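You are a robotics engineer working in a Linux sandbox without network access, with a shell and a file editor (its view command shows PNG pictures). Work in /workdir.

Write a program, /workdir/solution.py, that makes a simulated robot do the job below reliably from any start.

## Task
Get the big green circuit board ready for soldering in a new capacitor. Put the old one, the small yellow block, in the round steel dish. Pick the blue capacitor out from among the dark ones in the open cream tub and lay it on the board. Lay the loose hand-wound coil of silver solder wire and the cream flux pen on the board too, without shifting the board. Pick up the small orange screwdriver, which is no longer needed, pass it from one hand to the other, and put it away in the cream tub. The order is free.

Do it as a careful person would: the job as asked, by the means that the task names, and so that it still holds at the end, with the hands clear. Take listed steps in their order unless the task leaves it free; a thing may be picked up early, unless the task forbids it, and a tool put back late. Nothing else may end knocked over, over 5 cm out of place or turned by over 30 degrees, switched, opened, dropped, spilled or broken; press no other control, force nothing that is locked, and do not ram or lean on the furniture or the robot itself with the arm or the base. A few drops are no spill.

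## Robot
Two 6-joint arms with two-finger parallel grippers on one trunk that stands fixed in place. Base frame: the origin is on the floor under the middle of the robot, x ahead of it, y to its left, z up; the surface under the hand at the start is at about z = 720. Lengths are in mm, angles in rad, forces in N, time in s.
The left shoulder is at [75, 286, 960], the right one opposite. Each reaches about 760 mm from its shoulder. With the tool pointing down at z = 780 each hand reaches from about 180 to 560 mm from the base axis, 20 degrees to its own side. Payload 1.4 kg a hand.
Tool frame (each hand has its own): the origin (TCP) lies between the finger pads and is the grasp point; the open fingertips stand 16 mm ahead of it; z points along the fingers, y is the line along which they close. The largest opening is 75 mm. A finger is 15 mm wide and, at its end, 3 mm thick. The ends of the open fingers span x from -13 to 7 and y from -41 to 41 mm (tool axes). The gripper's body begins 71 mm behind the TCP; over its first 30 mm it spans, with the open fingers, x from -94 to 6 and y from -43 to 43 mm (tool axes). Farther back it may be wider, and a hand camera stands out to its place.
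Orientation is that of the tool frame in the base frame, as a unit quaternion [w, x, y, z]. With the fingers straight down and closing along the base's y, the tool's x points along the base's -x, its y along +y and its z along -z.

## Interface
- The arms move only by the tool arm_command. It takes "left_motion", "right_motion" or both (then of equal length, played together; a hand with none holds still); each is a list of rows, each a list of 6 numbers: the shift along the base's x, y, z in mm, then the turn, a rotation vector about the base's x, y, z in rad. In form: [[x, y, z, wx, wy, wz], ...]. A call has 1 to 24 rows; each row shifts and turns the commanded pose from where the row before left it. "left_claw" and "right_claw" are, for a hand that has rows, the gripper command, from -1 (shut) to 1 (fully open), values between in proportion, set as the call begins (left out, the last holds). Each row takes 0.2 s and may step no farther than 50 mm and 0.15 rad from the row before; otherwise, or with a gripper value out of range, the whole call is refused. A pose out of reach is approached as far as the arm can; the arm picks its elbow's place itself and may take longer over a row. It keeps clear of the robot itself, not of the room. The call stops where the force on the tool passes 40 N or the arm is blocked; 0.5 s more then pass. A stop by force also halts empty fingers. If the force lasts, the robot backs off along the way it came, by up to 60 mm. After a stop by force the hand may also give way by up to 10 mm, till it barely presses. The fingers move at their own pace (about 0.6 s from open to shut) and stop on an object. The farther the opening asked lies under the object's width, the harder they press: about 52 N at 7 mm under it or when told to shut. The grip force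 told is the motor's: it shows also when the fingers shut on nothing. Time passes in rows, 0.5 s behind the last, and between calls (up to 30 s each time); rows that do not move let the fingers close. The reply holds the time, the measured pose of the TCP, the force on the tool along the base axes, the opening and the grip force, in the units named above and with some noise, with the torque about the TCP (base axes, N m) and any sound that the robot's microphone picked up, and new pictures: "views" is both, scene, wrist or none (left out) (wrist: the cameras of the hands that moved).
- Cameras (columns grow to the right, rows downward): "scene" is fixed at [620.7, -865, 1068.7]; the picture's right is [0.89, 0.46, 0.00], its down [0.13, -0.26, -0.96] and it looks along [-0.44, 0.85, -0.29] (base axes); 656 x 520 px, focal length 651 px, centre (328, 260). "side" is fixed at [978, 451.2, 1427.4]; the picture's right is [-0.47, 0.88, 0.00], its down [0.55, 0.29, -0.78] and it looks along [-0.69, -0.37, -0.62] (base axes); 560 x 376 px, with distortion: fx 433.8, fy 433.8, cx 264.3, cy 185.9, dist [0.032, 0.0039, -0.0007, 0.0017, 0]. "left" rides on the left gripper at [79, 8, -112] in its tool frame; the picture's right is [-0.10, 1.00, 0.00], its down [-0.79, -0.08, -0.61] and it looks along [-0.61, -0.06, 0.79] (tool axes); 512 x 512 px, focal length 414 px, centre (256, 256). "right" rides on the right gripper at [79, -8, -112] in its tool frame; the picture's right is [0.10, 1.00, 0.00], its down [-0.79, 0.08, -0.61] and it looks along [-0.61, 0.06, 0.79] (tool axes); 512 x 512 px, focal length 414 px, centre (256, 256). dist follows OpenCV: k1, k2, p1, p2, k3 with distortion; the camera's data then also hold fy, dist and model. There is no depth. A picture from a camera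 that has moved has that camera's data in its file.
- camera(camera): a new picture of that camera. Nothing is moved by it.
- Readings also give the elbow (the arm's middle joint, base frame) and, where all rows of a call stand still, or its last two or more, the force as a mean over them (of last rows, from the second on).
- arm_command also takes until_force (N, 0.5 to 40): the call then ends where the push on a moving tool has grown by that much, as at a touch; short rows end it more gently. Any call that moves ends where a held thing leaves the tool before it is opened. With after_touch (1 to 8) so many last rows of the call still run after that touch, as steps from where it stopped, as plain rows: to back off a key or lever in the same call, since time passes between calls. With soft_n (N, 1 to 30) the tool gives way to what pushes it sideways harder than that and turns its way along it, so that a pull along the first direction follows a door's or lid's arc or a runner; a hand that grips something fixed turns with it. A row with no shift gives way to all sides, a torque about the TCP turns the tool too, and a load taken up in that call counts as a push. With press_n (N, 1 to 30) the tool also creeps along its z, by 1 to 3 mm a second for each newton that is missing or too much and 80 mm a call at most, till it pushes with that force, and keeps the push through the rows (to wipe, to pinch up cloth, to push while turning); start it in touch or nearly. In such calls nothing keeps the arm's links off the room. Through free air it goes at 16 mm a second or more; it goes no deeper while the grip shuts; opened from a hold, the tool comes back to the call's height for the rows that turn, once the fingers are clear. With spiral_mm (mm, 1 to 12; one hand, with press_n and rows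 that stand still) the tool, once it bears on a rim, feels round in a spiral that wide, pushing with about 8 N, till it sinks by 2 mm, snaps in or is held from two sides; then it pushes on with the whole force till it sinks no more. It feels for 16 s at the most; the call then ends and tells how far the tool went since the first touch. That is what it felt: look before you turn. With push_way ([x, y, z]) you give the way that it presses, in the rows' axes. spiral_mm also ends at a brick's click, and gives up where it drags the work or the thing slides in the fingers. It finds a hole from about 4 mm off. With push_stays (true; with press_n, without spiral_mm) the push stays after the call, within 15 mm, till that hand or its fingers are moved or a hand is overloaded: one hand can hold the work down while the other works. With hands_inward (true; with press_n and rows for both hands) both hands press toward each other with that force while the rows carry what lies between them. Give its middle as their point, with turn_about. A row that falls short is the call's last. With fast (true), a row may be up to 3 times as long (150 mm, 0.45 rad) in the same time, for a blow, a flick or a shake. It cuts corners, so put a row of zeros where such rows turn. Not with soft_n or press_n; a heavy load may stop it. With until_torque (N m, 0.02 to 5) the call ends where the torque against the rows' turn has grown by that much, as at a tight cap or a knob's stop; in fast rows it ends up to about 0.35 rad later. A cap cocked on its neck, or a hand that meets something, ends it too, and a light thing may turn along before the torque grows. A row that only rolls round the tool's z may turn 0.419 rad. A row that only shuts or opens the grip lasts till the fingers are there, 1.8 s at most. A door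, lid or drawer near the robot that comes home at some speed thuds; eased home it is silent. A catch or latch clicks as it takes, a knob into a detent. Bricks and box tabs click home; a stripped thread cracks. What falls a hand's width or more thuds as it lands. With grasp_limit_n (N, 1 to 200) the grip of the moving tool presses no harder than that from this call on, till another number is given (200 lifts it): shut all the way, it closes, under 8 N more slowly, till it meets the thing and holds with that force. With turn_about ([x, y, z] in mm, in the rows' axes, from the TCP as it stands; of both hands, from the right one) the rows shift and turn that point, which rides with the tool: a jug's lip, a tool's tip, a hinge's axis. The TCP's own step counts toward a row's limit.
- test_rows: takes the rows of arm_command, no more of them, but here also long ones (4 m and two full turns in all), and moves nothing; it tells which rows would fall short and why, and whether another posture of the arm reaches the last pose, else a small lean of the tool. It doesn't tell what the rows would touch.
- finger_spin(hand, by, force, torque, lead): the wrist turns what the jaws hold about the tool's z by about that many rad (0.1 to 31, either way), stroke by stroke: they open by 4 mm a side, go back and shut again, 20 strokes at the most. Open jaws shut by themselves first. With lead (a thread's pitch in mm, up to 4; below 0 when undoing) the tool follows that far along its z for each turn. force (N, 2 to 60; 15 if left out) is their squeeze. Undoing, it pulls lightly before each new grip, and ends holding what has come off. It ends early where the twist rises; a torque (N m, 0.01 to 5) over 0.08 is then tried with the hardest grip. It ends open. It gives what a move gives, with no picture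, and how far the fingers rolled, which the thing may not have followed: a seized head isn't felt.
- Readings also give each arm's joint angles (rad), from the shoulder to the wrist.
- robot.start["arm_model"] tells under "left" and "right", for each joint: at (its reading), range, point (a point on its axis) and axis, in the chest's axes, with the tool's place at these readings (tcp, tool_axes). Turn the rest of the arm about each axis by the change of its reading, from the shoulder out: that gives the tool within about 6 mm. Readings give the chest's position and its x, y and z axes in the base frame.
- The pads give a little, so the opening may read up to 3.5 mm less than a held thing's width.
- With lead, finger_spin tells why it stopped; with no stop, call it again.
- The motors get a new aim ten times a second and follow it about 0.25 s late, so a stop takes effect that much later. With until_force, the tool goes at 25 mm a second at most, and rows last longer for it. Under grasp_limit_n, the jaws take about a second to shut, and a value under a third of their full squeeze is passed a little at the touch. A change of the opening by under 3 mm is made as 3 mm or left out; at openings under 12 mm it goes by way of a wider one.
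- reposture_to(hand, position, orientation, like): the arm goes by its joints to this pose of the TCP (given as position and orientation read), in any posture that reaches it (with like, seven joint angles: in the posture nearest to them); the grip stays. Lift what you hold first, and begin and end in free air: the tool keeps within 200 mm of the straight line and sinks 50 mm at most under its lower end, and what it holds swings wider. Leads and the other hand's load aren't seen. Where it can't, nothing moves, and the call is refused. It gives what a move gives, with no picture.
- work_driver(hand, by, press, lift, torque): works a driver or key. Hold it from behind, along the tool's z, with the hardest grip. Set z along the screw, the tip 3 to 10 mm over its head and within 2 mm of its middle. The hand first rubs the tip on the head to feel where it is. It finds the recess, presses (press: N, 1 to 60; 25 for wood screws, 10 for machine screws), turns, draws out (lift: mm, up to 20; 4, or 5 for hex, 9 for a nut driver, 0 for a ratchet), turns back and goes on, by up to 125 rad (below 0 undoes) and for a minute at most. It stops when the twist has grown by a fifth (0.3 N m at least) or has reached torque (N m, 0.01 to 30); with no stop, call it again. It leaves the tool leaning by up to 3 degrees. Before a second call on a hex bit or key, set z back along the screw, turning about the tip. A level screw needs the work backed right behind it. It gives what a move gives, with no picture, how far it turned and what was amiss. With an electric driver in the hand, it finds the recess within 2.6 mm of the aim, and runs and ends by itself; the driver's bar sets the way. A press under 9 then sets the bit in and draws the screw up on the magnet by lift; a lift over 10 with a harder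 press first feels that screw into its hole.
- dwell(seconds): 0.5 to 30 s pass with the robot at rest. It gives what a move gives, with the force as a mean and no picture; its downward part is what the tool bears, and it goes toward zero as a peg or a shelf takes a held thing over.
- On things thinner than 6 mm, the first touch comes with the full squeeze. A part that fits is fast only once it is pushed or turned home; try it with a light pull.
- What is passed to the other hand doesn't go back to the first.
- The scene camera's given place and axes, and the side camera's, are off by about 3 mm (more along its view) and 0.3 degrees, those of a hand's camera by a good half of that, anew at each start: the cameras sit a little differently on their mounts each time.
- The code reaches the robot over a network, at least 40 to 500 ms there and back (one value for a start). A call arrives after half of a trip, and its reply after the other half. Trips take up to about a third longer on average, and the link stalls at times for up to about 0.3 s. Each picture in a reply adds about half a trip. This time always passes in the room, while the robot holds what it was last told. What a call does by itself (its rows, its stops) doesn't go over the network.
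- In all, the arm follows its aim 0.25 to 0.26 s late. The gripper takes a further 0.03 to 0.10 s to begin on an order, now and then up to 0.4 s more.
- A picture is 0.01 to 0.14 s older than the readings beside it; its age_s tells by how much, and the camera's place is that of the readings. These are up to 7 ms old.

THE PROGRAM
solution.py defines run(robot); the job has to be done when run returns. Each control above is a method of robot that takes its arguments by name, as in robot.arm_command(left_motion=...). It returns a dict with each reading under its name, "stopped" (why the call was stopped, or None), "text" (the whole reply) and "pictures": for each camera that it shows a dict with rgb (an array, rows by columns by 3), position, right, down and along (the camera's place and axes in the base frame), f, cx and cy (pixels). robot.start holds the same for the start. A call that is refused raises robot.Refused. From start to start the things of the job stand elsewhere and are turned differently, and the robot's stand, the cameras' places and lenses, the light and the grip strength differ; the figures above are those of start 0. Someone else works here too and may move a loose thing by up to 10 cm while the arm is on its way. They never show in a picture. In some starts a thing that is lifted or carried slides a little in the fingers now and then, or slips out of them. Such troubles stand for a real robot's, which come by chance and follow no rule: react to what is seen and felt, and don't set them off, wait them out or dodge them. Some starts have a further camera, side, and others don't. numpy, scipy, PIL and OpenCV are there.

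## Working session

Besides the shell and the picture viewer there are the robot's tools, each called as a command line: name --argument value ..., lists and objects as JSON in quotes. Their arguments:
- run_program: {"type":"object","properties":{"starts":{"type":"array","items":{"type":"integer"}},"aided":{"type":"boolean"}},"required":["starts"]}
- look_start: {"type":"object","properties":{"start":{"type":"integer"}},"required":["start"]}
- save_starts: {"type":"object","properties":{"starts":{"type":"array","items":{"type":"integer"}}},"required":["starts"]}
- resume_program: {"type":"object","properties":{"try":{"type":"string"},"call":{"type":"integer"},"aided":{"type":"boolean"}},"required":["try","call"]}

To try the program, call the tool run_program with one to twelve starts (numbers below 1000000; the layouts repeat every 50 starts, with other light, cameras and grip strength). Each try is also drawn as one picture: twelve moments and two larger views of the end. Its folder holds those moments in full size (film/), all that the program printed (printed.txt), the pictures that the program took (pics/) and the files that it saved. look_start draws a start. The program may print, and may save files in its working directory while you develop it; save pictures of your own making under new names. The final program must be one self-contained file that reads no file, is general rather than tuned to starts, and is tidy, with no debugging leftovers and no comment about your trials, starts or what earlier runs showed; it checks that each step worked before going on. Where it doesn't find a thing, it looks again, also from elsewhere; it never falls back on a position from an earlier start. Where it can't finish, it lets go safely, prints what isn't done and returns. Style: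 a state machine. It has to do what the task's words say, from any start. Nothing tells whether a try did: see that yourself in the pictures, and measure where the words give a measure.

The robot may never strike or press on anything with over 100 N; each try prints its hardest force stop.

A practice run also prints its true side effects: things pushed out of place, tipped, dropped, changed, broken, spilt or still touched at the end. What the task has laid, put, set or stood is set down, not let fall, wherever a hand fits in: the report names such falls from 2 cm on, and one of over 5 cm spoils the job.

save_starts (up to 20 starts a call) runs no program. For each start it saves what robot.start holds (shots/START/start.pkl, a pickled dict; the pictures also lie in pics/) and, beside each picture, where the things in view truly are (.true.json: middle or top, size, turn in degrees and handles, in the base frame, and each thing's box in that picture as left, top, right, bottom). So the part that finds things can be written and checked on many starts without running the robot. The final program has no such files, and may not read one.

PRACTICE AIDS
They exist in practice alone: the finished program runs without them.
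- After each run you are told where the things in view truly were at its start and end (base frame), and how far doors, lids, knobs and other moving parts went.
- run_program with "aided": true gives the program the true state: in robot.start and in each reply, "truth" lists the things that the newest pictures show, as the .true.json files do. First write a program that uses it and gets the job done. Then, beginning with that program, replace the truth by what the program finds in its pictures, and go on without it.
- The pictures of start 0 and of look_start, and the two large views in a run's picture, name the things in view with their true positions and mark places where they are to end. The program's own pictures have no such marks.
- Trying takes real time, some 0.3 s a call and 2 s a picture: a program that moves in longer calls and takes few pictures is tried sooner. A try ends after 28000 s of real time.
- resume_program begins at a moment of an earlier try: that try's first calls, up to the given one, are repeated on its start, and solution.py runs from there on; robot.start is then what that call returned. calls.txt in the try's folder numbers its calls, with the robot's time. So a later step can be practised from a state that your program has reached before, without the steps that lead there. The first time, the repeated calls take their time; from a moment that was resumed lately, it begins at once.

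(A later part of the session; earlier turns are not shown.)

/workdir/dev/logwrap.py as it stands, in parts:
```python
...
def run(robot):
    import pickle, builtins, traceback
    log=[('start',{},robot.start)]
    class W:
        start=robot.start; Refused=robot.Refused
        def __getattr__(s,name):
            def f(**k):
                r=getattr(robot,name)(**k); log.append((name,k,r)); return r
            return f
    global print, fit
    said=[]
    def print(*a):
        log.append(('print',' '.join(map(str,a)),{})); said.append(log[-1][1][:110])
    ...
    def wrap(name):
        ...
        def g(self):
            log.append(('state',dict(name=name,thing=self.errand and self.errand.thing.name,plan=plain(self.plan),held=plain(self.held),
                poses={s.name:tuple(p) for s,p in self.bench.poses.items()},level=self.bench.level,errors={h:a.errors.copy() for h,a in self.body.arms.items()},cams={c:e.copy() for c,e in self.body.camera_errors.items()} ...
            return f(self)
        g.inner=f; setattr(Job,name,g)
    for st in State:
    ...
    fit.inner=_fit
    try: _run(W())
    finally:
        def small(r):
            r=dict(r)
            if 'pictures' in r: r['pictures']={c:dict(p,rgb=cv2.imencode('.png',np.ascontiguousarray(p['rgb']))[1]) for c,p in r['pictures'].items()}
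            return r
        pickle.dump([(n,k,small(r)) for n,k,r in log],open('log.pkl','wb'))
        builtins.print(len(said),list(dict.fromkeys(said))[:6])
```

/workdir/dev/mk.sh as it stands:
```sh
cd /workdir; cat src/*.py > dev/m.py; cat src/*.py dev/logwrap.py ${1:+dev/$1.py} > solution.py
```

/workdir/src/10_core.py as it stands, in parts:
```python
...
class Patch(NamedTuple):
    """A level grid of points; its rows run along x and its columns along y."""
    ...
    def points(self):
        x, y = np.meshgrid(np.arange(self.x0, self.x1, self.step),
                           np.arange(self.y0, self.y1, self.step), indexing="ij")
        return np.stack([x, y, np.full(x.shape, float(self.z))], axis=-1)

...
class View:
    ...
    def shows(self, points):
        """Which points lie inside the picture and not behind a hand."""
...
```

run_program --starts '[15,16,17,25,28,32,34,35,51,52,53,54]' --aided true

```text
start 15: the program ran to its end; ended at 440 s after 194 calls; force stops 0; side effects: none; picture: runs/017_start15/film.png
truly, at the start (base frame, mm): yellow film capacitor middle [393.0, -168.0, 727.0], turned -85.0 degrees; steel dish middle [551.0, -160.0, 744.0], turned 13.0 degrees; blue film capacitor middle [356.0, -35.0, 752.0], turned 39.0 degrees; green circuit board middle [365.0, 337.0, 731.0], turned -169.0 degrees; hand coil of solder middle [543.0, 342.0, 728.0], turned -68.0 degrees; flux pen middle [280.0, -228.0, 728.0], turned 70.0 degrees; orange screwdriver middle [449.0, -299.0, 726.0], turned 79.0 degrees; open parts tub middle [388.0, -6.0, 755.0], turned -2.0 degrees; black eight microfarad capacitor middle [362.0, -46.0, 733.0], turned -1.0 degrees; black point-three microfarad capacitor middle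 [357.0, -5.0, 732.0], turned 1.0 degrees; brown four microfarad capacitor middle [353.0, 45.0, 755.0], turned 71.0 degrees; black one-point-five microfarad capacitor middle [426.0, -26.0, 730.0], turned 89.0 degrees; black one microfarad capacitor middle [403.0, 43.0, 752.0], turned 81.0 degrees; brown five microfarad capacitor middle [362.0, 42.0, 734.0], turned 79.0 degrees; black two microfarad capacitor middle [407.0, 46.0, 733.0], turned 84.0 degrees; black wire offcut middle [523.0, -164.0, 726.0]
truly, at the end (base frame, mm): yellow film capacitor middle [549.0, -156.0, 735.0], turned -161.0 degrees; steel dish middle [551.0, -160.0, 744.0], turned 13.0 degrees; blue film capacitor middle [360.0, 354.0, 755.0], turned -98.0 degrees; green circuit board middle [365.0, 337.0, 731.0], turned -169.0 degrees; hand coil of solder middle [336.0, 408.0, 746.0], turned -122.0 degrees; flux pen middle [350.0, 252.0, 762.0], turned 81.0 degrees; orange screwdriver middle [409.0, -1.0, 740.0], turned 80.0 degrees; open parts tub middle [388.0, -6.0, 755.0], turned -2.0 degrees; copper wire coil middle [646.0, 436.0, 775.0], turned -72.0 degrees; grey wire coil middle [652.0, 388.0, 775.0], turned -63.0 degrees; grey cable hank middle [648.0, 414.0, 749.0], turned -73.0 degrees; rusty flat file middle [615.0, -344.0, 726.0], turned 164.0 degrees; red screwdriver middle [713.0, -318.0, 736.0], turned -6.0 degrees; grey wire offcut middle [666.0, -451.0, 725.0]; two-part wire box middle [685.0, 427.0, 765.0], turned -73.0 degrees; ring magnifier middle [566.0, 222.0, 732.0], turned -90.0 degrees
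truly, parts that move: solder pump button slides from 0 (shut) to 3 (open) mm: -0 at the start, -0 to -0 on the way, -0 at the end
0 []

start 16: the program ran to its end; ended at 414 s after 194 calls; force stops 0; side effects: none; picture: runs/017_start16/film.png
truly, at the start (base frame, mm): yellow film capacitor middle [441.0, -225.0, 727.0], turned -99.0 degrees; steel dish middle [564.0, -154.0, 747.0], turned -77.0 degrees; blue film capacitor middle [339.0, -63.0, 752.0], turned 36.0 degrees; green circuit board middle [325.0, 354.0, 731.0], turned -180.0 degrees; hand coil of solder middle [533.0, 320.0, 728.0], turned 71.0 degrees; flux pen middle [367.0, -224.0, 728.0], turned -117.0 degrees; orange screwdriver middle [341.0, -376.0, 726.0], turned -44.0 degrees; open parts tub middle [373.0, -35.0, 755.0], turned -5.0 degrees; brown four microfarad capacitor middle [341.0, 17.0, 755.0], turned 68.0 degrees; black eight microfarad capacitor middle [345.0, -74.0, 733.0], turned -4.0 degrees; black one microfarad capacitor middle [390.0, 13.0, 752.0], turned 78.0 degrees; brown five microfarad capacitor middle [350.0, 14.0, 734.0], turned 76.0 degrees; black point-three microfarad capacitor middle [342.0, -32.0, 732.0], turned -2.0 degrees; black two microfarad capacitor middle [394.0, 16.0, 733.0], turned 81.0 degrees; black one-point-five microfarad capacitor middle [410.0, -57.0, 730.0], turned 86.0 degrees; black wire offcut middle [523.0, -214.0, 726.0]
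truly, at the end (base frame, mm): yellow film capacitor middle [565.0, -156.0, 737.0], turned -119.0 degrees; steel dish middle [564.0, -154.0, 747.0], turned -77.0 degrees; blue film capacitor middle [322.0, 372.0, 755.0], turned -87.0 degrees; green circuit board middle [325.0, 354.0, 731.0], turned -180.0 degrees; hand coil of solder middle [345.0, 462.0, 742.0], turned 24.0 degrees; flux pen middle [310.0, 268.0, 762.0], turned -104.0 degrees; orange screwdriver middle [394.0, -33.0, 729.0], turned 63.0 degrees; open parts tub middle [373.0, -35.0, 755.0], turned -5.0 degrees; rusty flat file middle [615.0, -394.0, 726.0], turned 164.0 degrees; copper wire coil middle [646.0, 386.0, 775.0], turned -72.0 degrees; red screwdriver middle [713.0, -368.0, 736.0], turned -6.0 degrees; black wire offcut middle [523.0, -214.0, 726.0]; grey cable hank middle [648.0, 364.0, 749.0], turned -73.0 degrees; grey wire coil middle [652.0, 338.0, 775.0], turned -63.0 degrees; grey wire offcut middle [666.0, -501.0, 725.0]; two-part wire box middle [685.0, 377.0, 765.0], turned -73.0 degrees
truly, parts that move: solder pump button slides from 0 (shut) to 3 (open) mm: -0 at the start, -0 to -0 on the way, -0 at the end; long-nose pliers handle turns from 0 (shut) to 32 (open) degrees: -0 at the start, -0 to -0 on the way, -0 at the end
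0 []

start 17: the program ran to its end; ended at 453 s after 210 calls; force stops 0; side effects: none; picture: runs/017_start17/film.png
truly, at the start (base frame, mm): yellow film capacitor middle [402.0, -254.0, 727.0], turned -88.0 degrees; steel dish middle [573.0, -232.0, 744.0], turned 4.0 degrees; blue film capacitor middle [363.0, -137.0, 752.0], turned 136.0 degrees; green circuit board middle [316.0, 248.0, 731.0], turned -4.0 degrees; hand coil of solder middle [543.0, 276.0, 728.0], turned -87.0 degrees; flux pen middle [275.0, -312.0, 728.0], turned -103.0 degrees; orange screwdriver middle [428.0, -382.0, 726.0], turned 83.0 degrees; open parts tub middle [330.0, -109.0, 755.0], turned 95.0 degrees; brown four microfarad capacitor middle [284.0, -150.0, 755.0], turned 168.0 degrees; black point-three microfarad capacitor middle [332.0, -140.0, 732.0], turned 98.0 degrees; black one microfarad capacitor middle [280.0, -100.0, 752.0], turned 178.0 degrees; brown five microfarad capacitor middle [285.0, -141.0, 734.0], turned 176.0 degrees; black eight microfarad capacitor middle [373.0, -130.0, 733.0], turned 96.0 degrees; black two microfarad capacitor middle [276.0, -97.0, 733.0], turned -179.0 degrees; black one-point-five microfarad capacitor middle [346.0, -69.0, 730.0], turned -174.0 degrees; black wire offcut middle [523.0, -264.0, 726.0]
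truly, at the end (base frame, mm): yellow film capacitor middle [576.0, -230.0, 735.0], turned 179.0 degrees; steel dish middle [573.0, -232.0, 744.0], turned 4.0 degrees; blue film capacitor middle [312.0, 250.0, 756.0], turned 86.0 degrees; green circuit board middle [316.0, 248.0, 731.0], turned -4.0 degrees; hand coil of solder middle [346.0, 334.0, 758.0], turned -1.0 degrees; flux pen middle [322.0, 149.0, 748.0], turned -128.0 degrees; orange screwdriver middle [331.0, -87.0, 739.0], turned 174.0 degrees; open parts tub middle [330.0, -109.0, 755.0], turned 95.0 degrees; forty-seven ohm resistor middle [550.0, 493.0, 725.0], turned -82.0 degrees; board brush middle [609.0, 565.0, 728.0], turned 2.0 degrees; rusty flat file middle [615.0, -444.0, 726.0], turned 164.0 degrees; brown four microfarad capacitor middle [284.0, -150.0, 755.0], turned 168.0 degrees; black wire offcut middle [523.0, -264.0, 726.0]; red screwdriver middle [713.0, -418.0, 736.0], turned -6.0 degrees; brown five microfarad capacitor middle [285.0, -141.0, 734.0], turned 176.0 degrees; copper wire coil middle [646.0, 336.0, 775.0], turned -72.0 degrees
truly, parts that move: long-nose pliers handle turns from 0 (shut) to 32 (open) degrees: -0 at the start, -0 to -0 on the way, -0 at the end; solder pump button slides from 0 (shut) to 3 (open) mm: -0 at the start, -0 to -0 on the way, -0 at the end; solder pump plunger slides from 0 (shut) to 32 (open) mm: -0 at the start, -0 to -0 on the way, -0 at the end
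1 ['screwdriver: it has shifted']

start 25: the program ran to its end; ended at 487 s after 196 calls; force stops 0; side effects: none; picture: runs/017_start25/film.png
truly, at the start (base frame, mm): yellow film capacitor middle [429.0, -209.0, 727.0], turned -19.0 degrees; steel dish middle [570.0, -172.0, 745.0], turned 91.0 degrees; blue film capacitor middle [416.0, -13.0, 752.0], turned -145.0 degrees; green circuit board middle [343.0, 362.0, 731.0], turned 10.0 degrees; hand coil of solder middle [543.0, 382.0, 728.0], turned -99.0 degrees; flux pen middle [333.0, -267.0, 728.0], turned -77.0 degrees; orange screwdriver middle [436.0, -341.0, 726.0], turned -45.0 degrees; open parts tub middle [382.0, -40.0, 755.0], turned 174.0 degrees; black one microfarad capacitor middle [364.0, -88.0, 752.0], turned -103.0 degrees; brown four microfarad capacitor middle [413.0, -93.0, 755.0], turned -113.0 degrees; black two microfarad capacitor middle [360.0, -91.0, 733.0], turned -100.0 degrees; brown five microfarad capacitor middle [405.0, -90.0, 734.0], turned -105.0 degrees; black one-point-five microfarad capacitor middle [346.0, -17.0, 730.0], turned -95.0 degrees; black point-three microfarad capacitor middle [413.0, -44.0, 732.0], turned 177.0 degrees; black eight microfarad capacitor middle [411.0, -2.0, 733.0], turned 175.0 degrees; black wire offcut middle [523.0, -214.0, 726.0]
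truly, at the end (base frame, mm): yellow film capacitor middle [569.0, -170.0, 735.0], turned 47.0 degrees; steel dish middle [570.0, -172.0, 744.0], turned 91.0 degrees; blue film capacitor middle [336.0, 370.0, 757.0], turned -105.0 degrees; green circuit board middle [343.0, 362.0, 731.0], turned 10.0 degrees; hand coil of solder middle [349.0, 433.0, 757.0], turned -26.0 degrees; flux pen middle [323.0, 252.0, 746.0], turned -107.0 degrees; orange screwdriver middle [363.0, -36.0, 729.0], turned -113.0 degrees; open parts tub middle [382.0, -40.0, 755.0], turned 174.0 degrees; forty-seven ohm resistor middle [550.0, 543.0, 725.0], turned -82.0 degrees; rusty flat file middle [615.0, -394.0, 726.0], turned 164.0 degrees; green nine-volt battery middle [620.0, 548.0, 728.0], turned -100.0 degrees; board brush middle [609.0, 615.0, 728.0], turned 2.0 degrees; copper wire coil middle [646.0, 386.0, 775.0], turned -72.0 degrees; red screwdriver middle [713.0, -368.0, 736.0], turned -6.0 degrees; black wire offcut middle [523.0, -214.0, 726.0]; grey cable hank middle [648.0, 364.0, 749.0], turned -73.0 degrees
truly, parts that move: wire strippers handle turns from 0 (shut) to 32 (open) degrees: -0 at the start, -0 to -0 on the way, -0 at the end; solder pump button slides from 0 (shut) to 3 (open) mm: -0 at the start, -0 to -0 on the way, -0 at the end; long-nose pliers handle turns from 0 (shut) to 32 (open) degrees: -0 at the start, -0 to -0 on the way, -0 at the end
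0 []

start 28: the program ran to its end; ended at 464 s after 195 calls; force stops 0; side effects: none; picture: runs/017_start28/film.png
truly, at the start (base frame, mm): yellow film capacitor middle [458.0, -225.0, 727.0], turned 23.0 degrees; steel dish middle [553.0, -142.0, 744.0], turned -88.0 degrees; blue film capacitor middle [340.0, 1.0, 752.0], turned -49.0 degrees; green circuit board middle [327.0, 286.0, 731.0], turned -11.0 degrees; hand coil of solder middle [539.0, 438.0, 728.0], turned 108.0 degrees; flux pen middle [322.0, -227.0, 728.0], turned 59.0 degrees; orange screwdriver middle [405.0, -415.0, 726.0], turned 1.0 degrees; open parts tub middle [370.0, -30.0, 755.0], turned -90.0 degrees; black eight microfarad capacitor middle [329.0, -5.0, 733.0], turned -89.0 degrees; brown four microfarad capacitor middle [420.0, 6.0, 755.0], turned -17.0 degrees; black point-three microfarad capacitor middle [371.0, 1.0, 732.0], turned -87.0 degrees; brown five microfarad capacitor middle [417.0, -3.0, 734.0], turned -9.0 degrees; black one microfarad capacitor middle [419.0, -44.0, 752.0], turned -7.0 degrees; black one-point-five microfarad capacitor middle [351.0, -69.0, 730.0], turned 1.0 degrees; black two microfarad capacitor middle [423.0, -47.0, 733.0], turned -4.0 degrees; red test probe middle [530.0, 74.0, 731.0], turned -74.0 degrees
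truly, at the end (base frame, mm): yellow film capacitor middle [553.0, -145.0, 735.0], turned 32.0 degrees; steel dish middle [553.0, -142.0, 744.0], turned -88.0 degrees; blue film capacitor middle [320.0, 300.0, 757.0], turned -31.0 degrees; green circuit board middle [327.0, 286.0, 731.0], turned -11.0 degrees; hand coil of solder middle [316.0, 377.0, 757.0], turned 163.0 degrees; flux pen middle [315.0, 194.0, 748.0], turned 45.0 degrees; orange screwdriver middle [373.0, -50.0, 739.0], turned -7.0 degrees; open parts tub middle [370.0, -30.0, 755.0], turned -90.0 degrees; forty-seven ohm resistor middle [550.0, 593.0, 725.0], turned -82.0 degrees; copper wire coil middle [646.0, 436.0, 775.0], turned -72.0 degrees; green nine-volt battery middle [620.0, 598.0, 728.0], turned -100.0 degrees; rusty flat file middle [615.0, -344.0, 726.0], turned 164.0 degrees; grey wire coil middle [652.0, 388.0, 775.0], turned -63.0 degrees; grey cable hank middle [648.0, 414.0, 749.0], turned -73.0 degrees; red screwdriver middle [713.0, -318.0, 736.0], turned -6.0 degrees; grey wire offcut middle [666.0, -451.0, 725.0]
truly, parts that move: solder pump button slides from 0 (shut) to 3 (open) mm: -0 at the start, -0 to -0 on the way, -0 at the end; long-nose pliers handle turns from 0 (shut) to 32 (open) degrees: -0 at the start, -0 to -0 on the way, -0 at the end; wire strippers handle turns from 0 (shut) to 32 (open) degrees: -0 at the start, -0 to -0 on the way, -0 at the end
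0 []

start 32: the program ran to its end; ended at 441 s after 212 calls; force stops 0; side effects: none; picture: runs/017_start32/film.png
truly, at the start (base frame, mm): yellow film capacitor middle [428.0, -311.0, 727.0], turned 84.0 degrees; steel dish middle [575.0, -207.0, 744.0], turned 82.0 degrees; blue film capacitor middle [344.0, -95.0, 752.0], turned 123.0 degrees; green circuit board middle [331.0, 277.0, 731.0], turned 19.0 degrees; hand coil of solder middle [551.0, 434.0, 728.0], turned -103.0 degrees; flux pen middle [388.0, -242.0, 728.0], turned 94.0 degrees; orange screwdriver middle [294.0, -443.0, 726.0], turned 91.0 degrees; open parts tub middle [318.0, -60.0, 755.0], turned 83.0 degrees; black one microfarad capacitor middle [271.0, -40.0, 752.0], turned 165.0 degrees; black one-point-five microfarad capacitor middle [342.0, -24.0, 730.0], turned 173.0 degrees; black two microfarad capacitor middle [268.0, -36.0, 733.0], turned 168.0 degrees; brown four microfarad capacitor middle [264.0, -90.0, 755.0], turned 155.0 degrees; black point-three microfarad capacitor middle [313.0, -91.0, 732.0], turned 85.0 degrees; black eight microfarad capacitor middle [355.0, -90.0, 733.0], turned 83.0 degrees; brown five microfarad capacitor middle [267.0, -81.0, 734.0], turned 163.0 degrees; red test probe middle [530.0, 24.0, 731.0], turned -74.0 degrees
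truly, at the end (base frame, mm): yellow film capacitor middle [575.0, -207.0, 735.0], turned 93.0 degrees; steel dish middle [575.0, -207.0, 744.0], turned 82.0 degrees; blue film capacitor middle [323.0, 292.0, 757.0], turned 93.0 degrees; green circuit board middle [331.0, 277.0, 731.0], turned 19.0 degrees; hand coil of solder middle [273.0, 355.0, 757.0], turned -161.0 degrees; flux pen middle [342.0, 183.0, 747.0], turned 93.0 degrees; orange screwdriver middle [322.0, -38.0, 729.0], turned 157.0 degrees; open parts tub middle [318.0, -60.0, 755.0], turned 83.0 degrees; forty-seven ohm resistor middle [550.0, 543.0, 725.0], turned -82.0 degrees; rusty flat file middle [615.0, -394.0, 726.0], turned 164.0 degrees; green nine-volt battery middle [620.0, 548.0, 728.0], turned -100.0 degrees; board brush middle [609.0, 615.0, 728.0], turned 2.0 degrees; copper wire coil middle [646.0, 386.0, 775.0], turned -72.0 degrees; red screwdriver middle [713.0, -368.0, 736.0], turned -6.0 degrees; black wire offcut middle [523.0, -214.0, 726.0]; grey cable hank middle [648.0, 364.0, 749.0], turned -73.0 degrees
truly, parts that move: long-nose pliers handle turns from 0 (shut) to 32 (open) degrees: -0 at the start, -0 to -0 on the way, -0 at the end; wire strippers handle turns from 0 (shut) to 32 (open) degrees: -0 at the start, -0 to -0 on the way, -0 at the end; crocodile clip jaw turns from 0 (shut) to 24 (open) degrees: -0 at the start, -0 to -0 on the way, -0 at the end; solder pump button slides from 0 (shut) to 3 (open) mm: -0 at the start, -0 to -0 on the way, -0 at the end
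1 ['screwdriver: it is no longer where it was']

start 34: the program ran to its end; ended at 429 s after 195 calls; force stops 1, the hardest at 40 N; side effects: none; picture: runs/017_start34/film.png
truly, at the start (base frame, mm): yellow film capacitor middle [474.0, -237.0, 727.0], turned -63.0 degrees; steel dish middle [556.0, -197.0, 744.0], turned -85.0 degrees; blue film capacitor middle [403.0, -43.0, 752.0], turned -141.0 degrees; green circuit board middle [321.0, 260.0, 731.0], turned 179.0 degrees; hand coil of solder middle [540.0, 359.0, 728.0], turned 66.0 degrees; flux pen middle [311.0, -248.0, 728.0], turned 100.0 degrees; orange screwdriver middle [393.0, -346.0, 726.0], turned -168.0 degrees; open parts tub middle [371.0, -72.0, 755.0], turned 178.0 degrees; black one-point-five microfarad capacitor middle [333.0, -52.0, 730.0], turned -91.0 degrees; black eight microfarad capacitor middle [397.0, -32.0, 733.0], turned 179.0 degrees; black one microfarad capacitor middle [356.0, -121.0, 752.0], turned -99.0 degrees; black point-three microfarad capacitor middle [402.0, -74.0, 732.0], turned -179.0 degrees; black two microfarad capacitor middle [352.0, -124.0, 733.0], turned -96.0 degrees; brown four microfarad capacitor middle [406.0, -123.0, 755.0], turned -109.0 degrees; brown five microfarad capacitor middle [397.0, -120.0, 734.0], turned -101.0 degrees; red test probe middle [530.0, 24.0, 731.0], turned -74.0 degrees
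truly, at the end (base frame, mm): yellow film capacitor middle [562.0, -199.0, 735.0], turned -83.0 degrees; steel dish middle [556.0, -197.0, 744.0], turned -85.0 degrees; blue film capacitor middle [322.0, 283.0, 754.0], turned 104.0 degrees; green circuit board middle [321.0, 260.0, 731.0], turned 179.0 degrees; hand coil of solder middle [348.0, 358.0, 743.0], turned 1.0 degrees; flux pen middle [304.0, 174.0, 762.0], turned 74.0 degrees; orange screwdriver middle [347.0, -81.0, 729.0], turned -114.0 degrees; open parts tub middle [371.0, -72.0, 755.0], turned 178.0 degrees; forty-seven ohm resistor middle [550.0, 543.0, 725.0], turned -82.0 degrees; green nine-volt battery middle [620.0, 548.0, 728.0], turned -100.0 degrees; rusty flat file middle [615.0, -394.0, 726.0], turned 164.0 degrees; board brush middle [609.0, 615.0, 728.0], turned 2.0 degrees; copper wire coil middle [646.0, 386.0, 775.0], turned -72.0 degrees; red screwdriver middle [713.0, -368.0, 736.0], turned -6.0 degrees; grey cable hank middle [648.0, 364.0, 749.0], turned -73.0 degrees; grey wire coil middle [652.0, 338.0, 775.0], turned -63.0 degrees
truly, parts that move: long-nose pliers handle turns from 0 (shut) to 32 (open) degrees: -0 at the start, -0 to -0 on the way, -0 at the end; solder pump button slides from 0 (shut) to 3 (open) mm: -0 at the start, -0 to -0 on the way, -0 at the end
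0 []

start 35: the program did not end by itself; ended at 104 s after 54 calls; force stops 0; side effects: none; picture: runs/017_start35/film.png
truly, at the start (base frame, mm): yellow film capacitor middle [452.0, -269.0, 727.0], turned 7.0 degrees; steel dish middle [573.0, -224.0, 744.0], turned -170.0 degrees; blue film capacitor middle [330.0, -29.0, 752.0], turned -62.0 degrees; green circuit board middle [340.0, 245.0, 731.0], turned 177.0 degrees; hand coil of solder middle [543.0, 395.0, 728.0], turned 114.0 degrees; flux pen middle [313.0, -364.0, 728.0], turned -128.0 degrees; orange screwdriver middle [435.0, -436.0, 726.0], turned -135.0 degrees; open parts tub middle [352.0, -66.0, 755.0], turned -103.0 degrees; black one microfarad capacitor middle [397.0, -90.0, 752.0], turned -20.0 degrees; black eight microfarad capacitor middle [318.0, -33.0, 733.0], turned -102.0 degrees; brown four microfarad capacitor middle [408.0, -42.0, 755.0], turned -30.0 degrees; black one-point-five microfarad capacitor middle [325.0, -99.0, 730.0], turned -12.0 degrees; black point-three microfarad capacitor middle [359.0, -36.0, 732.0], turned -100.0 degrees; black two microfarad capacitor middle [400.0, -94.0, 733.0], turned -17.0 degrees; black wire offcut middle [523.0, -214.0, 726.0]; brown five microfarad capacitor middle [404.0, -50.0, 734.0], turned -22.0 degrees
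truly, at the end (base frame, mm): yellow film capacitor middle [571.0, -224.0, 735.0], turned 46.0 degrees; steel dish middle [573.0, -224.0, 744.0], turned -170.0 degrees; blue film capacitor middle [330.0, -29.0, 752.0], turned -62.0 degrees; green circuit board middle [340.0, 245.0, 731.0], turned 177.0 degrees; hand coil of solder middle [543.0, 395.0, 728.0], turned 114.0 degrees; flux pen middle [313.0, -364.0, 728.0], turned -128.0 degrees; orange screwdriver middle [435.0, -436.0, 726.0], turned -135.0 degrees; open parts tub middle [352.0, -66.0, 755.0], turned -103.0 degrees; copper wire coil middle [646.0, 386.0, 775.0], turned -72.0 degrees; grey cable hank middle [648.0, 364.0, 749.0], turned -73.0 degrees; grey wire coil middle [652.0, 338.0, 775.0], turned -63.0 degrees; two-part wire box middle [685.0, 377.0, 765.0], turned -73.0 degrees; blue wire coil middle [712.0, 373.0, 775.0], turned -73.0 degrees; black cable hank middle [719.0, 387.0, 749.0], turned -73.0 degrees; forty-seven ohm resistor middle [550.0, 543.0, 725.0], turned -82.0 degrees; solder wire spool middle [710.0, 248.0, 738.0], turned -80.0 degrees
truly, parts that move: long-nose pliers handle turns from 0 (shut) to 32 (open) degrees: -0 at the start, -0 to -0 on the way, -0 at the end; wire strippers handle turns from 0 (shut) to 32 (open) degrees: -0 at the start, -0 to -0 on the way, -0 at the end; solder pump button slides from 0 (shut) to 3 (open) mm: -0 at the start, -0 to -0 on the way, -0 at the end

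start 51: the program ran to its end; ended at 423 s after 195 calls; force stops 0; side effects: none; picture: runs/017_start51/film.png
truly, at the start (base frame, mm): yellow film capacitor middle [443.0, -256.0, 727.0], turned 160.0 degrees; steel dish middle [545.0, -259.0, 744.0], turned -91.0 degrees; blue film capacitor middle [274.0, -62.0, 752.0], turned -58.0 degrees; green circuit board middle [344.0, 243.0, 731.0], turned 9.0 degrees; hand coil of solder middle [551.0, 355.0, 728.0], turned 84.0 degrees; flux pen middle [418.0, -329.0, 728.0], turned 32.0 degrees; orange screwdriver middle [345.0, -400.0, 726.0], turned 6.0 degrees; open parts tub middle [299.0, -97.0, 755.0], turned -98.0 degrees; black one microfarad capacitor middle [346.0, -118.0, 752.0], turned -16.0 degrees; brown four microfarad capacitor middle [353.0, -68.0, 755.0], turned -26.0 degrees; black one-point-five microfarad capacitor middle [274.0, -132.0, 730.0], turned -8.0 degrees; black two microfarad capacitor middle [349.0, -122.0, 733.0], turned -13.0 degrees; brown five microfarad capacitor middle [350.0, -77.0, 734.0], turned -18.0 degrees; black point-three microfarad capacitor middle [304.0, -67.0, 732.0], turned -96.0 degrees; black eight microfarad capacitor middle [262.0, -66.0, 733.0], turned -98.0 degrees; black wire offcut middle [523.0, -264.0, 726.0]
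truly, at the end (base frame, mm): yellow film capacitor middle [546.0, -259.0, 735.0], turned -122.0 degrees; steel dish middle [545.0, -259.0, 744.0], turned -91.0 degrees; blue film capacitor middle [344.0, 222.0, 754.0], turned -123.0 degrees; green circuit board middle [344.0, 243.0, 731.0], turned 9.0 degrees; hand coil of solder middle [348.0, 343.0, 759.0], turned 21.0 degrees; flux pen middle [387.0, 153.0, 749.0], turned 88.0 degrees; orange screwdriver middle [310.0, -117.0, 739.0], turned -66.0 degrees; open parts tub middle [299.0, -97.0, 755.0], turned -98.0 degrees; forty-seven ohm resistor middle [550.0, 493.0, 725.0], turned -82.0 degrees; rusty flat file middle [615.0, -444.0, 726.0], turned 164.0 degrees; black wire offcut middle [523.0, -264.0, 726.0]; green nine-volt battery middle [620.0, 498.0, 728.0], turned -100.0 degrees; board brush middle [609.0, 565.0, 728.0], turned 2.0 degrees; red screwdriver middle [713.0, -418.0, 736.0], turned -6.0 degrees; black one-point-five microfarad capacitor middle [274.0, -133.0, 730.0], turned -8.0 degrees; copper wire coil middle [646.0, 336.0, 775.0], turned -72.0 degrees
truly, parts that move: long-nose pliers handle turns from 0 (shut) to 32 (open) degrees: -0 at the start, -0 to -0 on the way, -0 at the end; wire strippers handle turns from 0 (shut) to 32 (open) degrees: -0 at the start, -0 to -0 on the way, -0 at the end; solder pump button slides from 0 (shut) to 3 (open) mm: -0 at the start, -0 to -0 on the way, -0 at the end
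0 []

start 52: the program ran to its end; ended at 424 s after 193 calls; force stops 0; side effects: none; picture: runs/017_start52/film.png
truly, at the start (base frame, mm): yellow film capacitor middle [497.0, -376.0, 727.0], turned -133.0 degrees; steel dish middle [610.0, -224.0, 744.0], turned 108.0 degrees; blue film capacitor middle [427.0, -99.0, 752.0], turned -155.0 degrees; green circuit board middle [419.0, 241.0, 731.0], turned 180.0 degrees; hand coil of solder middle [593.0, 296.0, 728.0], turned -107.0 degrees; flux pen middle [336.0, -308.0, 728.0], turned 82.0 degrees; orange screwdriver middle [467.0, -509.0, 726.0], turned -140.0 degrees; open parts tub middle [389.0, -120.0, 755.0], turned 165.0 degrees; black one-point-five microfarad capacitor middle [357.0, -91.0, 730.0], turned -105.0 degrees; black eight microfarad capacitor middle [424.0, -87.0, 733.0], turned 165.0 degrees; black one microfarad capacitor middle [363.0, -164.0, 752.0], turned -113.0 degrees; black point-three microfarad capacitor middle [418.0, -129.0, 732.0], turned 167.0 degrees; black two microfarad capacitor middle [358.0, -166.0, 733.0], turned -110.0 degrees; brown four microfarad capacitor middle [411.0, -178.0, 755.0], turned -123.0 degrees; brown five microfarad capacitor middle [403.0, -173.0, 734.0], turned -115.0 degrees; red test probe middle [580.0, -26.0, 731.0], turned -74.0 degrees
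truly, at the end (base frame, mm): yellow film capacitor middle [611.0, -220.0, 735.0], turned -178.0 degrees; steel dish middle [610.0, -224.0, 744.0], turned 108.0 degrees; blue film capacitor middle [423.0, 265.0, 754.0], turned -175.0 degrees; green circuit board middle [419.0, 241.0, 731.0], turned 180.0 degrees; hand coil of solder middle [398.0, 330.0, 745.0], turned -176.0 degrees; flux pen middle [403.0, 153.0, 762.0], turned 66.0 degrees; orange screwdriver middle [369.0, -123.0, 740.0], turned -117.0 degrees; open parts tub middle [389.0, -120.0, 755.0], turned 165.0 degrees; forty-seven ohm resistor middle [600.0, 493.0, 725.0], turned -82.0 degrees; brown four microfarad capacitor middle [411.0, -178.0, 755.0], turned -123.0 degrees; black one microfarad capacitor middle [363.0, -164.0, 752.0], turned -113.0 degrees; black two microfarad capacitor middle [359.0, -166.0, 733.0], turned -110.0 degrees; black wire offcut middle [573.0, -264.0, 726.0]; rusty flat file middle [665.0, -444.0, 726.0], turned 164.0 degrees; green nine-volt battery middle [670.0, 498.0, 728.0], turned -100.0 degrees; board brush middle [659.0, 565.0, 728.0], turned 2.0 degrees
truly, parts that move: long-nose pliers handle turns from 0 (shut) to 32 (open) degrees: -0 at the start, -0 to -0 on the way, -0 at the end; solder pump button slides from 0 (shut) to 3 (open) mm: -0 at the start, -0 to -0 on the way, -0 at the end; wire strippers handle turns from 0 (shut) to 32 (open) degrees: -0 at the start, -0 to -0 on the way, -0 at the end
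0 []

start 53: the program ran to its end; ended at 471 s after 210 calls; force stops 0; side effects: none; picture: runs/017_start53/film.png
truly, at the start (base frame, mm): yellow film capacitor middle [449.0, -399.0, 727.0], turned -74.0 degrees; steel dish middle [559.0, -238.0, 744.0], turned -10.0 degrees; blue film capacitor middle [342.0, -65.0, 752.0], turned -60.0 degrees; green circuit board middle [328.0, 234.0, 731.0], turned -163.0 degrees; hand coil of solder middle [531.0, 326.0, 728.0], turned -86.0 degrees; flux pen middle [297.0, -429.0, 728.0], turned -62.0 degrees; orange screwdriver middle [400.0, -281.0, 726.0], turned 45.0 degrees; open parts tub middle [366.0, -101.0, 755.0], turned -101.0 degrees; black eight microfarad capacitor middle [331.0, -69.0, 733.0], turned -100.0 degrees; brown four microfarad capacitor middle [422.0, -75.0, 755.0], turned -28.0 degrees; black point-three microfarad capacitor middle [372.0, -71.0, 732.0], turned -98.0 degrees; brown five microfarad capacitor middle [418.0, -83.0, 734.0], turned -20.0 degrees; black one microfarad capacitor middle [412.0, -124.0, 752.0], turned -18.0 degrees; black one-point-five microfarad capacitor middle [340.0, -135.0, 730.0], turned -10.0 degrees; black two microfarad capacitor middle [414.0, -128.0, 733.0], turned -15.0 degrees; red test probe middle [530.0, -26.0, 731.0], turned -74.0 degrees
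truly, at the end (base frame, mm): yellow film capacitor middle [558.0, -242.0, 735.0], turned 33.0 degrees; steel dish middle [559.0, -238.0, 744.0], turned -10.0 degrees; blue film capacitor middle [324.0, 256.0, 754.0], turned -91.0 degrees; green circuit board middle [328.0, 234.0, 731.0], turned -163.0 degrees; hand coil of solder middle [279.0, 313.0, 745.0], turned -149.0 degrees; flux pen middle [356.0, 153.0, 761.0], turned 89.0 degrees; orange screwdriver middle [365.0, -122.0, 740.0], turned -21.0 degrees; open parts tub middle [366.0, -101.0, 755.0], turned -101.0 degrees; forty-seven ohm resistor middle [550.0, 493.0, 725.0], turned -82.0 degrees; rusty flat file middle [615.0, -444.0, 726.0], turned 164.0 degrees; black wire offcut middle [523.0, -264.0, 726.0]; green nine-volt battery middle [620.0, 498.0, 728.0], turned -100.0 degrees; board brush middle [609.0, 565.0, 728.0], turned 2.0 degrees; red screwdriver middle [713.0, -418.0, 736.0], turned -6.0 degrees; black one-point-five microfarad capacitor middle [340.0, -136.0, 730.0], turned -11.0 degrees; copper wire coil middle [646.0, 336.0, 775.0], turned -72.0 degrees
truly, parts that move: solder pump button slides from 0 (shut) to 3 (open) mm: -0 at the start, -0 to -0 on the way, -0 at the end
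1 ['screwdriver: it has shifted']

start 54: the program ran to its end; ended at 419 s after 195 calls; force stops 0; side effects: none; picture: runs/017_start54/film.png
truly, at the start (base frame, mm): yellow film capacitor middle [414.0, -221.0, 727.0], turned -94.0 degrees; steel dish middle [563.0, -214.0, 744.0], turned 155.0 degrees; blue film capacitor middle [356.0, -28.0, 752.0], turned 159.0 degrees; green circuit board middle [364.0, 360.0, 731.0], turned 167.0 degrees; hand coil of solder middle [541.0, 304.0, 728.0], turned -90.0 degrees; flux pen middle [381.0, -348.0, 728.0], turned 64.0 degrees; orange screwdriver middle [263.0, -329.0, 726.0], turned 49.0 degrees; open parts tub middle [315.0, -15.0, 755.0], turned 119.0 degrees; brown four microfarad capacitor middle [289.0, -71.0, 755.0], turned -169.0 degrees; brown five microfarad capacitor middle [287.0, -62.0, 734.0], turned -161.0 degrees; black one microfarad capacitor middle [265.0, -27.0, 752.0], turned -159.0 degrees; black one-point-five microfarad capacitor middle [313.0, 28.0, 730.0], turned -151.0 degrees; black point-three microfarad capacitor middle [329.0, -42.0, 732.0], turned 121.0 degrees; black two microfarad capacitor middle [261.0, -25.0, 733.0], turned -156.0 degrees; black eight microfarad capacitor middle [363.0, -17.0, 733.0], turned 119.0 degrees; black wire offcut middle [523.0, -214.0, 726.0]
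truly, at the end (base frame, mm): yellow film capacitor middle [559.0, -212.0, 735.0], turned -149.0 degrees; steel dish middle [563.0, -214.0, 744.0], turned 155.0 degrees; blue film capacitor middle [372.0, 376.0, 755.0], turned -127.0 degrees; green circuit board middle [364.0, 360.0, 731.0], turned 167.0 degrees; hand coil of solder middle [363.0, 441.0, 746.0], turned -139.0 degrees; flux pen middle [324.0, 263.0, 763.0], turned 54.0 degrees; orange screwdriver middle [288.0, 41.0, 729.0], turned -152.0 degrees; open parts tub middle [315.0, -15.0, 755.0], turned 119.0 degrees; rusty flat file middle [615.0, -394.0, 726.0], turned 164.0 degrees; red screwdriver middle [713.0, -368.0, 736.0], turned -6.0 degrees; copper wire coil middle [646.0, 386.0, 775.0], turned -72.0 degrees; black wire offcut middle [523.0, -214.0, 726.0]; grey wire offcut middle [667.0, -501.0, 725.0]; grey cable hank middle [648.0, 364.0, 749.0], turned -73.0 degrees; grey wire coil middle [652.0, 338.0, 775.0], turned -63.0 degrees; wire strippers middle [696.0, -459.0, 732.0], turned -62.0 degrees
truly, parts that move: long-nose pliers handle turns from 0 (shut) to 32 (open) degrees: -0 at the start, -0 to -0 on the way, -0 at the end; solder pump button slides from 0 (shut) to 3 (open) mm: -0 at the start, -0 to -0 on the way, -0 at the end; crocodile clip jaw turns from 0 (shut) to 24 (open) degrees: -0 at the start, -0 to -0 on the way, -0 at the end
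0 []
```

```bash
cd /workdir/runs/017_start35; ls -la . | head -20; cat printed.txt | tail -30; tail -5 calls.txt | cut -c1-300
```

```text
total 1452
drwxr-xr-x  4 agent agent    4096 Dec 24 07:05 .
drwxr-xr-x 76 agent agent    4096 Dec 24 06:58 ..
-rw-r--r--  1 agent agent    1075 Jan  1  1970 calls.txt
drwxr-xr-x  2 agent agent    4096 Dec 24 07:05 film
-rw-r--r--  1 agent agent 1380223 Jan  1  1970 film.png
drwxr-xr-x  2 agent agent    4096 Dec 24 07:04 pics
-rw-r--r--  1 agent agent       0 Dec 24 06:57 printed.txt
-rw-r--r--  1 agent agent   85562 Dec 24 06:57 solution.py
50 95.5 s arm_command
51 98.8 s arm_command
52 99.8 s arm_command
53 103.3 s arm_command
54 103.5 s camera
```

```bash
cd /workdir/dev; python - <<'E'
s=open('logwrap.py').read()
s=s.replace("    import pickle, builtins, traceback\n","    import pickle, builtins, traceback, resource, time\n    try:\n        import faulthandler; faulthandler.enable(open('fault.txt','w'))\n    except Exception as e: builtins.print(e)\n    mem=open('mem.txt','w')\n")
s=s.replace("            return f(self)\n","            mem.write('%s %d %.1f\\n'%(name,resource.getrusage(0).ru_maxrss//1024,time.process_time())); mem.flush()\n            return f(self)\n")
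s=s.replace("builtins.print(len(said),","builtins.print(resource.getrusage(0).ru_maxrss//1024,'MB',len(said),")
open('logwrap.py','w').write(s)
E
sh mk.sh; free -m; ls ../runs/017_start35/pics | tail -4
```

```text
               total        used        free      shared  buff/cache   available
Mem:            3984         356        3402          13         451        3628
Swap:              0           0           0
060_right.json
060_right.png
067_left.json
067_left.png
```

run_program --starts '[35]' --aided true

```text
start 35: the program ran to its end; ended at 359 s after 195 calls; force stops 0; side effects: none; picture: runs/018_start35/film.png
truly, at the start (base frame, mm): yellow film capacitor middle [452.0, -269.0, 727.0], turned 7.0 degrees; steel dish middle [573.0, -224.0, 744.0], turned -170.0 degrees; blue film capacitor middle [330.0, -29.0, 752.0], turned -62.0 degrees; green circuit board middle [340.0, 245.0, 731.0], turned 177.0 degrees; hand coil of solder middle [543.0, 395.0, 728.0], turned 114.0 degrees; flux pen middle [313.0, -364.0, 728.0], turned -128.0 degrees; orange screwdriver middle [435.0, -436.0, 726.0], turned -135.0 degrees; open parts tub middle [352.0, -66.0, 755.0], turned -103.0 degrees; black one microfarad capacitor middle [397.0, -90.0, 752.0], turned -20.0 degrees; black eight microfarad capacitor middle [318.0, -33.0, 733.0], turned -102.0 degrees; brown four microfarad capacitor middle [408.0, -42.0, 755.0], turned -30.0 degrees; black one-point-five microfarad capacitor middle [325.0, -99.0, 730.0], turned -12.0 degrees; black point-three microfarad capacitor middle [359.0, -36.0, 732.0], turned -100.0 degrees; black two microfarad capacitor middle [400.0, -94.0, 733.0], turned -17.0 degrees; black wire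 offcut middle [523.0, -214.0, 726.0]; brown five microfarad capacitor middle [404.0, -50.0, 734.0], turned -22.0 degrees
truly, at the end (base frame, mm): yellow film capacitor middle [571.0, -226.0, 735.0], turned 48.0 degrees; steel dish middle [573.0, -224.0, 744.0], turned -170.0 degrees; blue film capacitor middle [344.0, 271.0, 754.0], turned -82.0 degrees; green circuit board middle [340.0, 245.0, 731.0], turned 177.0 degrees; hand coil of solder middle [365.0, 355.0, 742.0], turned 44.0 degrees; flux pen middle [337.0, 158.0, 761.0], turned -113.0 degrees; orange screwdriver middle [353.0, -88.0, 740.0], turned -25.0 degrees; open parts tub middle [352.0, -66.0, 755.0], turned -103.0 degrees; forty-seven ohm resistor middle [550.0, 543.0, 725.0], turned -82.0 degrees; green nine-volt battery middle [620.0, 548.0, 728.0], turned -100.0 degrees; rusty flat file middle [615.0, -394.0, 726.0], turned 164.0 degrees; board brush middle [609.0, 615.0, 728.0], turned 2.0 degrees; copper wire coil middle [646.0, 386.0, 775.0], turned -72.0 degrees; red screwdriver middle [713.0, -368.0, 736.0], turned -6.0 degrees; black wire offcut middle [523.0, -214.0, 726.0]; grey cable hank middle [648.0, 364.0, 749.0], turned -73.0 degrees
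truly, parts that move: long-nose pliers handle turns from 0 (shut) to 32 (open) degrees: -0 at the start, -0 to -0 on the way, -0 at the end; wire strippers handle turns from 0 (shut) to 32 (open) degrees: -0 at the start, -0 to -0 on the way, -0 at the end; solder pump button slides from 0 (shut) to 3 (open) mm: -0 at the start, -0 to -0 on the way, -0 at the end
401 MB 0 []
```

```bash
cd /workdir/dev; cat >> t_mem.py <<'E'
if len(sys.argv)>2:
  for v in V:
    g=m.Patch(150,900,-620,620,730,10).points(); s=g[v.shows(g)]; print(int(np.prod(np.ptp(s,axis=0)[:2])/0.81/1000),end=' ')
E
python t_mem.py 018_start35 1 | tail -1; echo; python t_mem.py 017_start52 1 | tail -1; echo; cat t_s.py; grep -n "colour(" ../src/*.py
```

```text
1087 407 331 1093 244 256 442 308 293 372 308 273 298 380 411 518 296 271 
1123 290 369 1123 266 261 470 296 338 331 332 271 338 355 408 527 283 233 
# survey: errors against truth (less the mean offset) and the margin over the best wrong candidate
from replay import *
from t_see import truth
for run in sum((runs(p) for p in sys.argv[1:]),[]):
    b,V,t=surveyed(run,None); V=V[:14+len(b.fixed_cameras)+2]; B=Bench(); B.first_views=V; ok=B.take_stock(); out=[]
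    off=np.median([B.poses[sh].p-truth(sh,t).p for sh in B.poses],axis=0)
    for sh in N:
        T=truth(sh,t); best=[0,0]; ag=0
        for g,score in B.candidates(sh,V):
            s=B.sight(sh,V,g,freedom(20,15 if sh not in GOALS and B.support(g.p) is TUB else 4,0.1*(sh in(BOARD,DISH)),.5))
            wrong=int(np.linalg.norm(s.pose.p-off-T.p)>15)
            if s.agreement>.4 and s.amount>.6 and score*s.agreement>best[wrong]:
                best[wrong]=score*s.agreement
                if not wrong: ag=s.agreement
        out.append('%s %2.0f a%2.0f %2.0f/%-2.0f'%(sh.name[:3],np.linalg.norm(B.poses[sh].p-off-T.p) if sh in B.poses else -1,100*ag,100*best[0],100*best[1]))
    print('%3s'%run[9:],'|'.join(out),flush=True)
../src/10_core.py:348:    def colour(self, name):
../src/25_see.py:140:    inside, outside = windows(view.colour(part.colour), cv2.INTER_LINEAR)
../src/25_see.py:224:            layer += weight * cv2.remap(view.colour(part.colour), pixels, None, cv2.INTER_LINEAR)
../src/35_bench.py:122:                blue = ndimage.grey_dilation(view.sample(view.colour("blue"), points), 9) > 0.5
```

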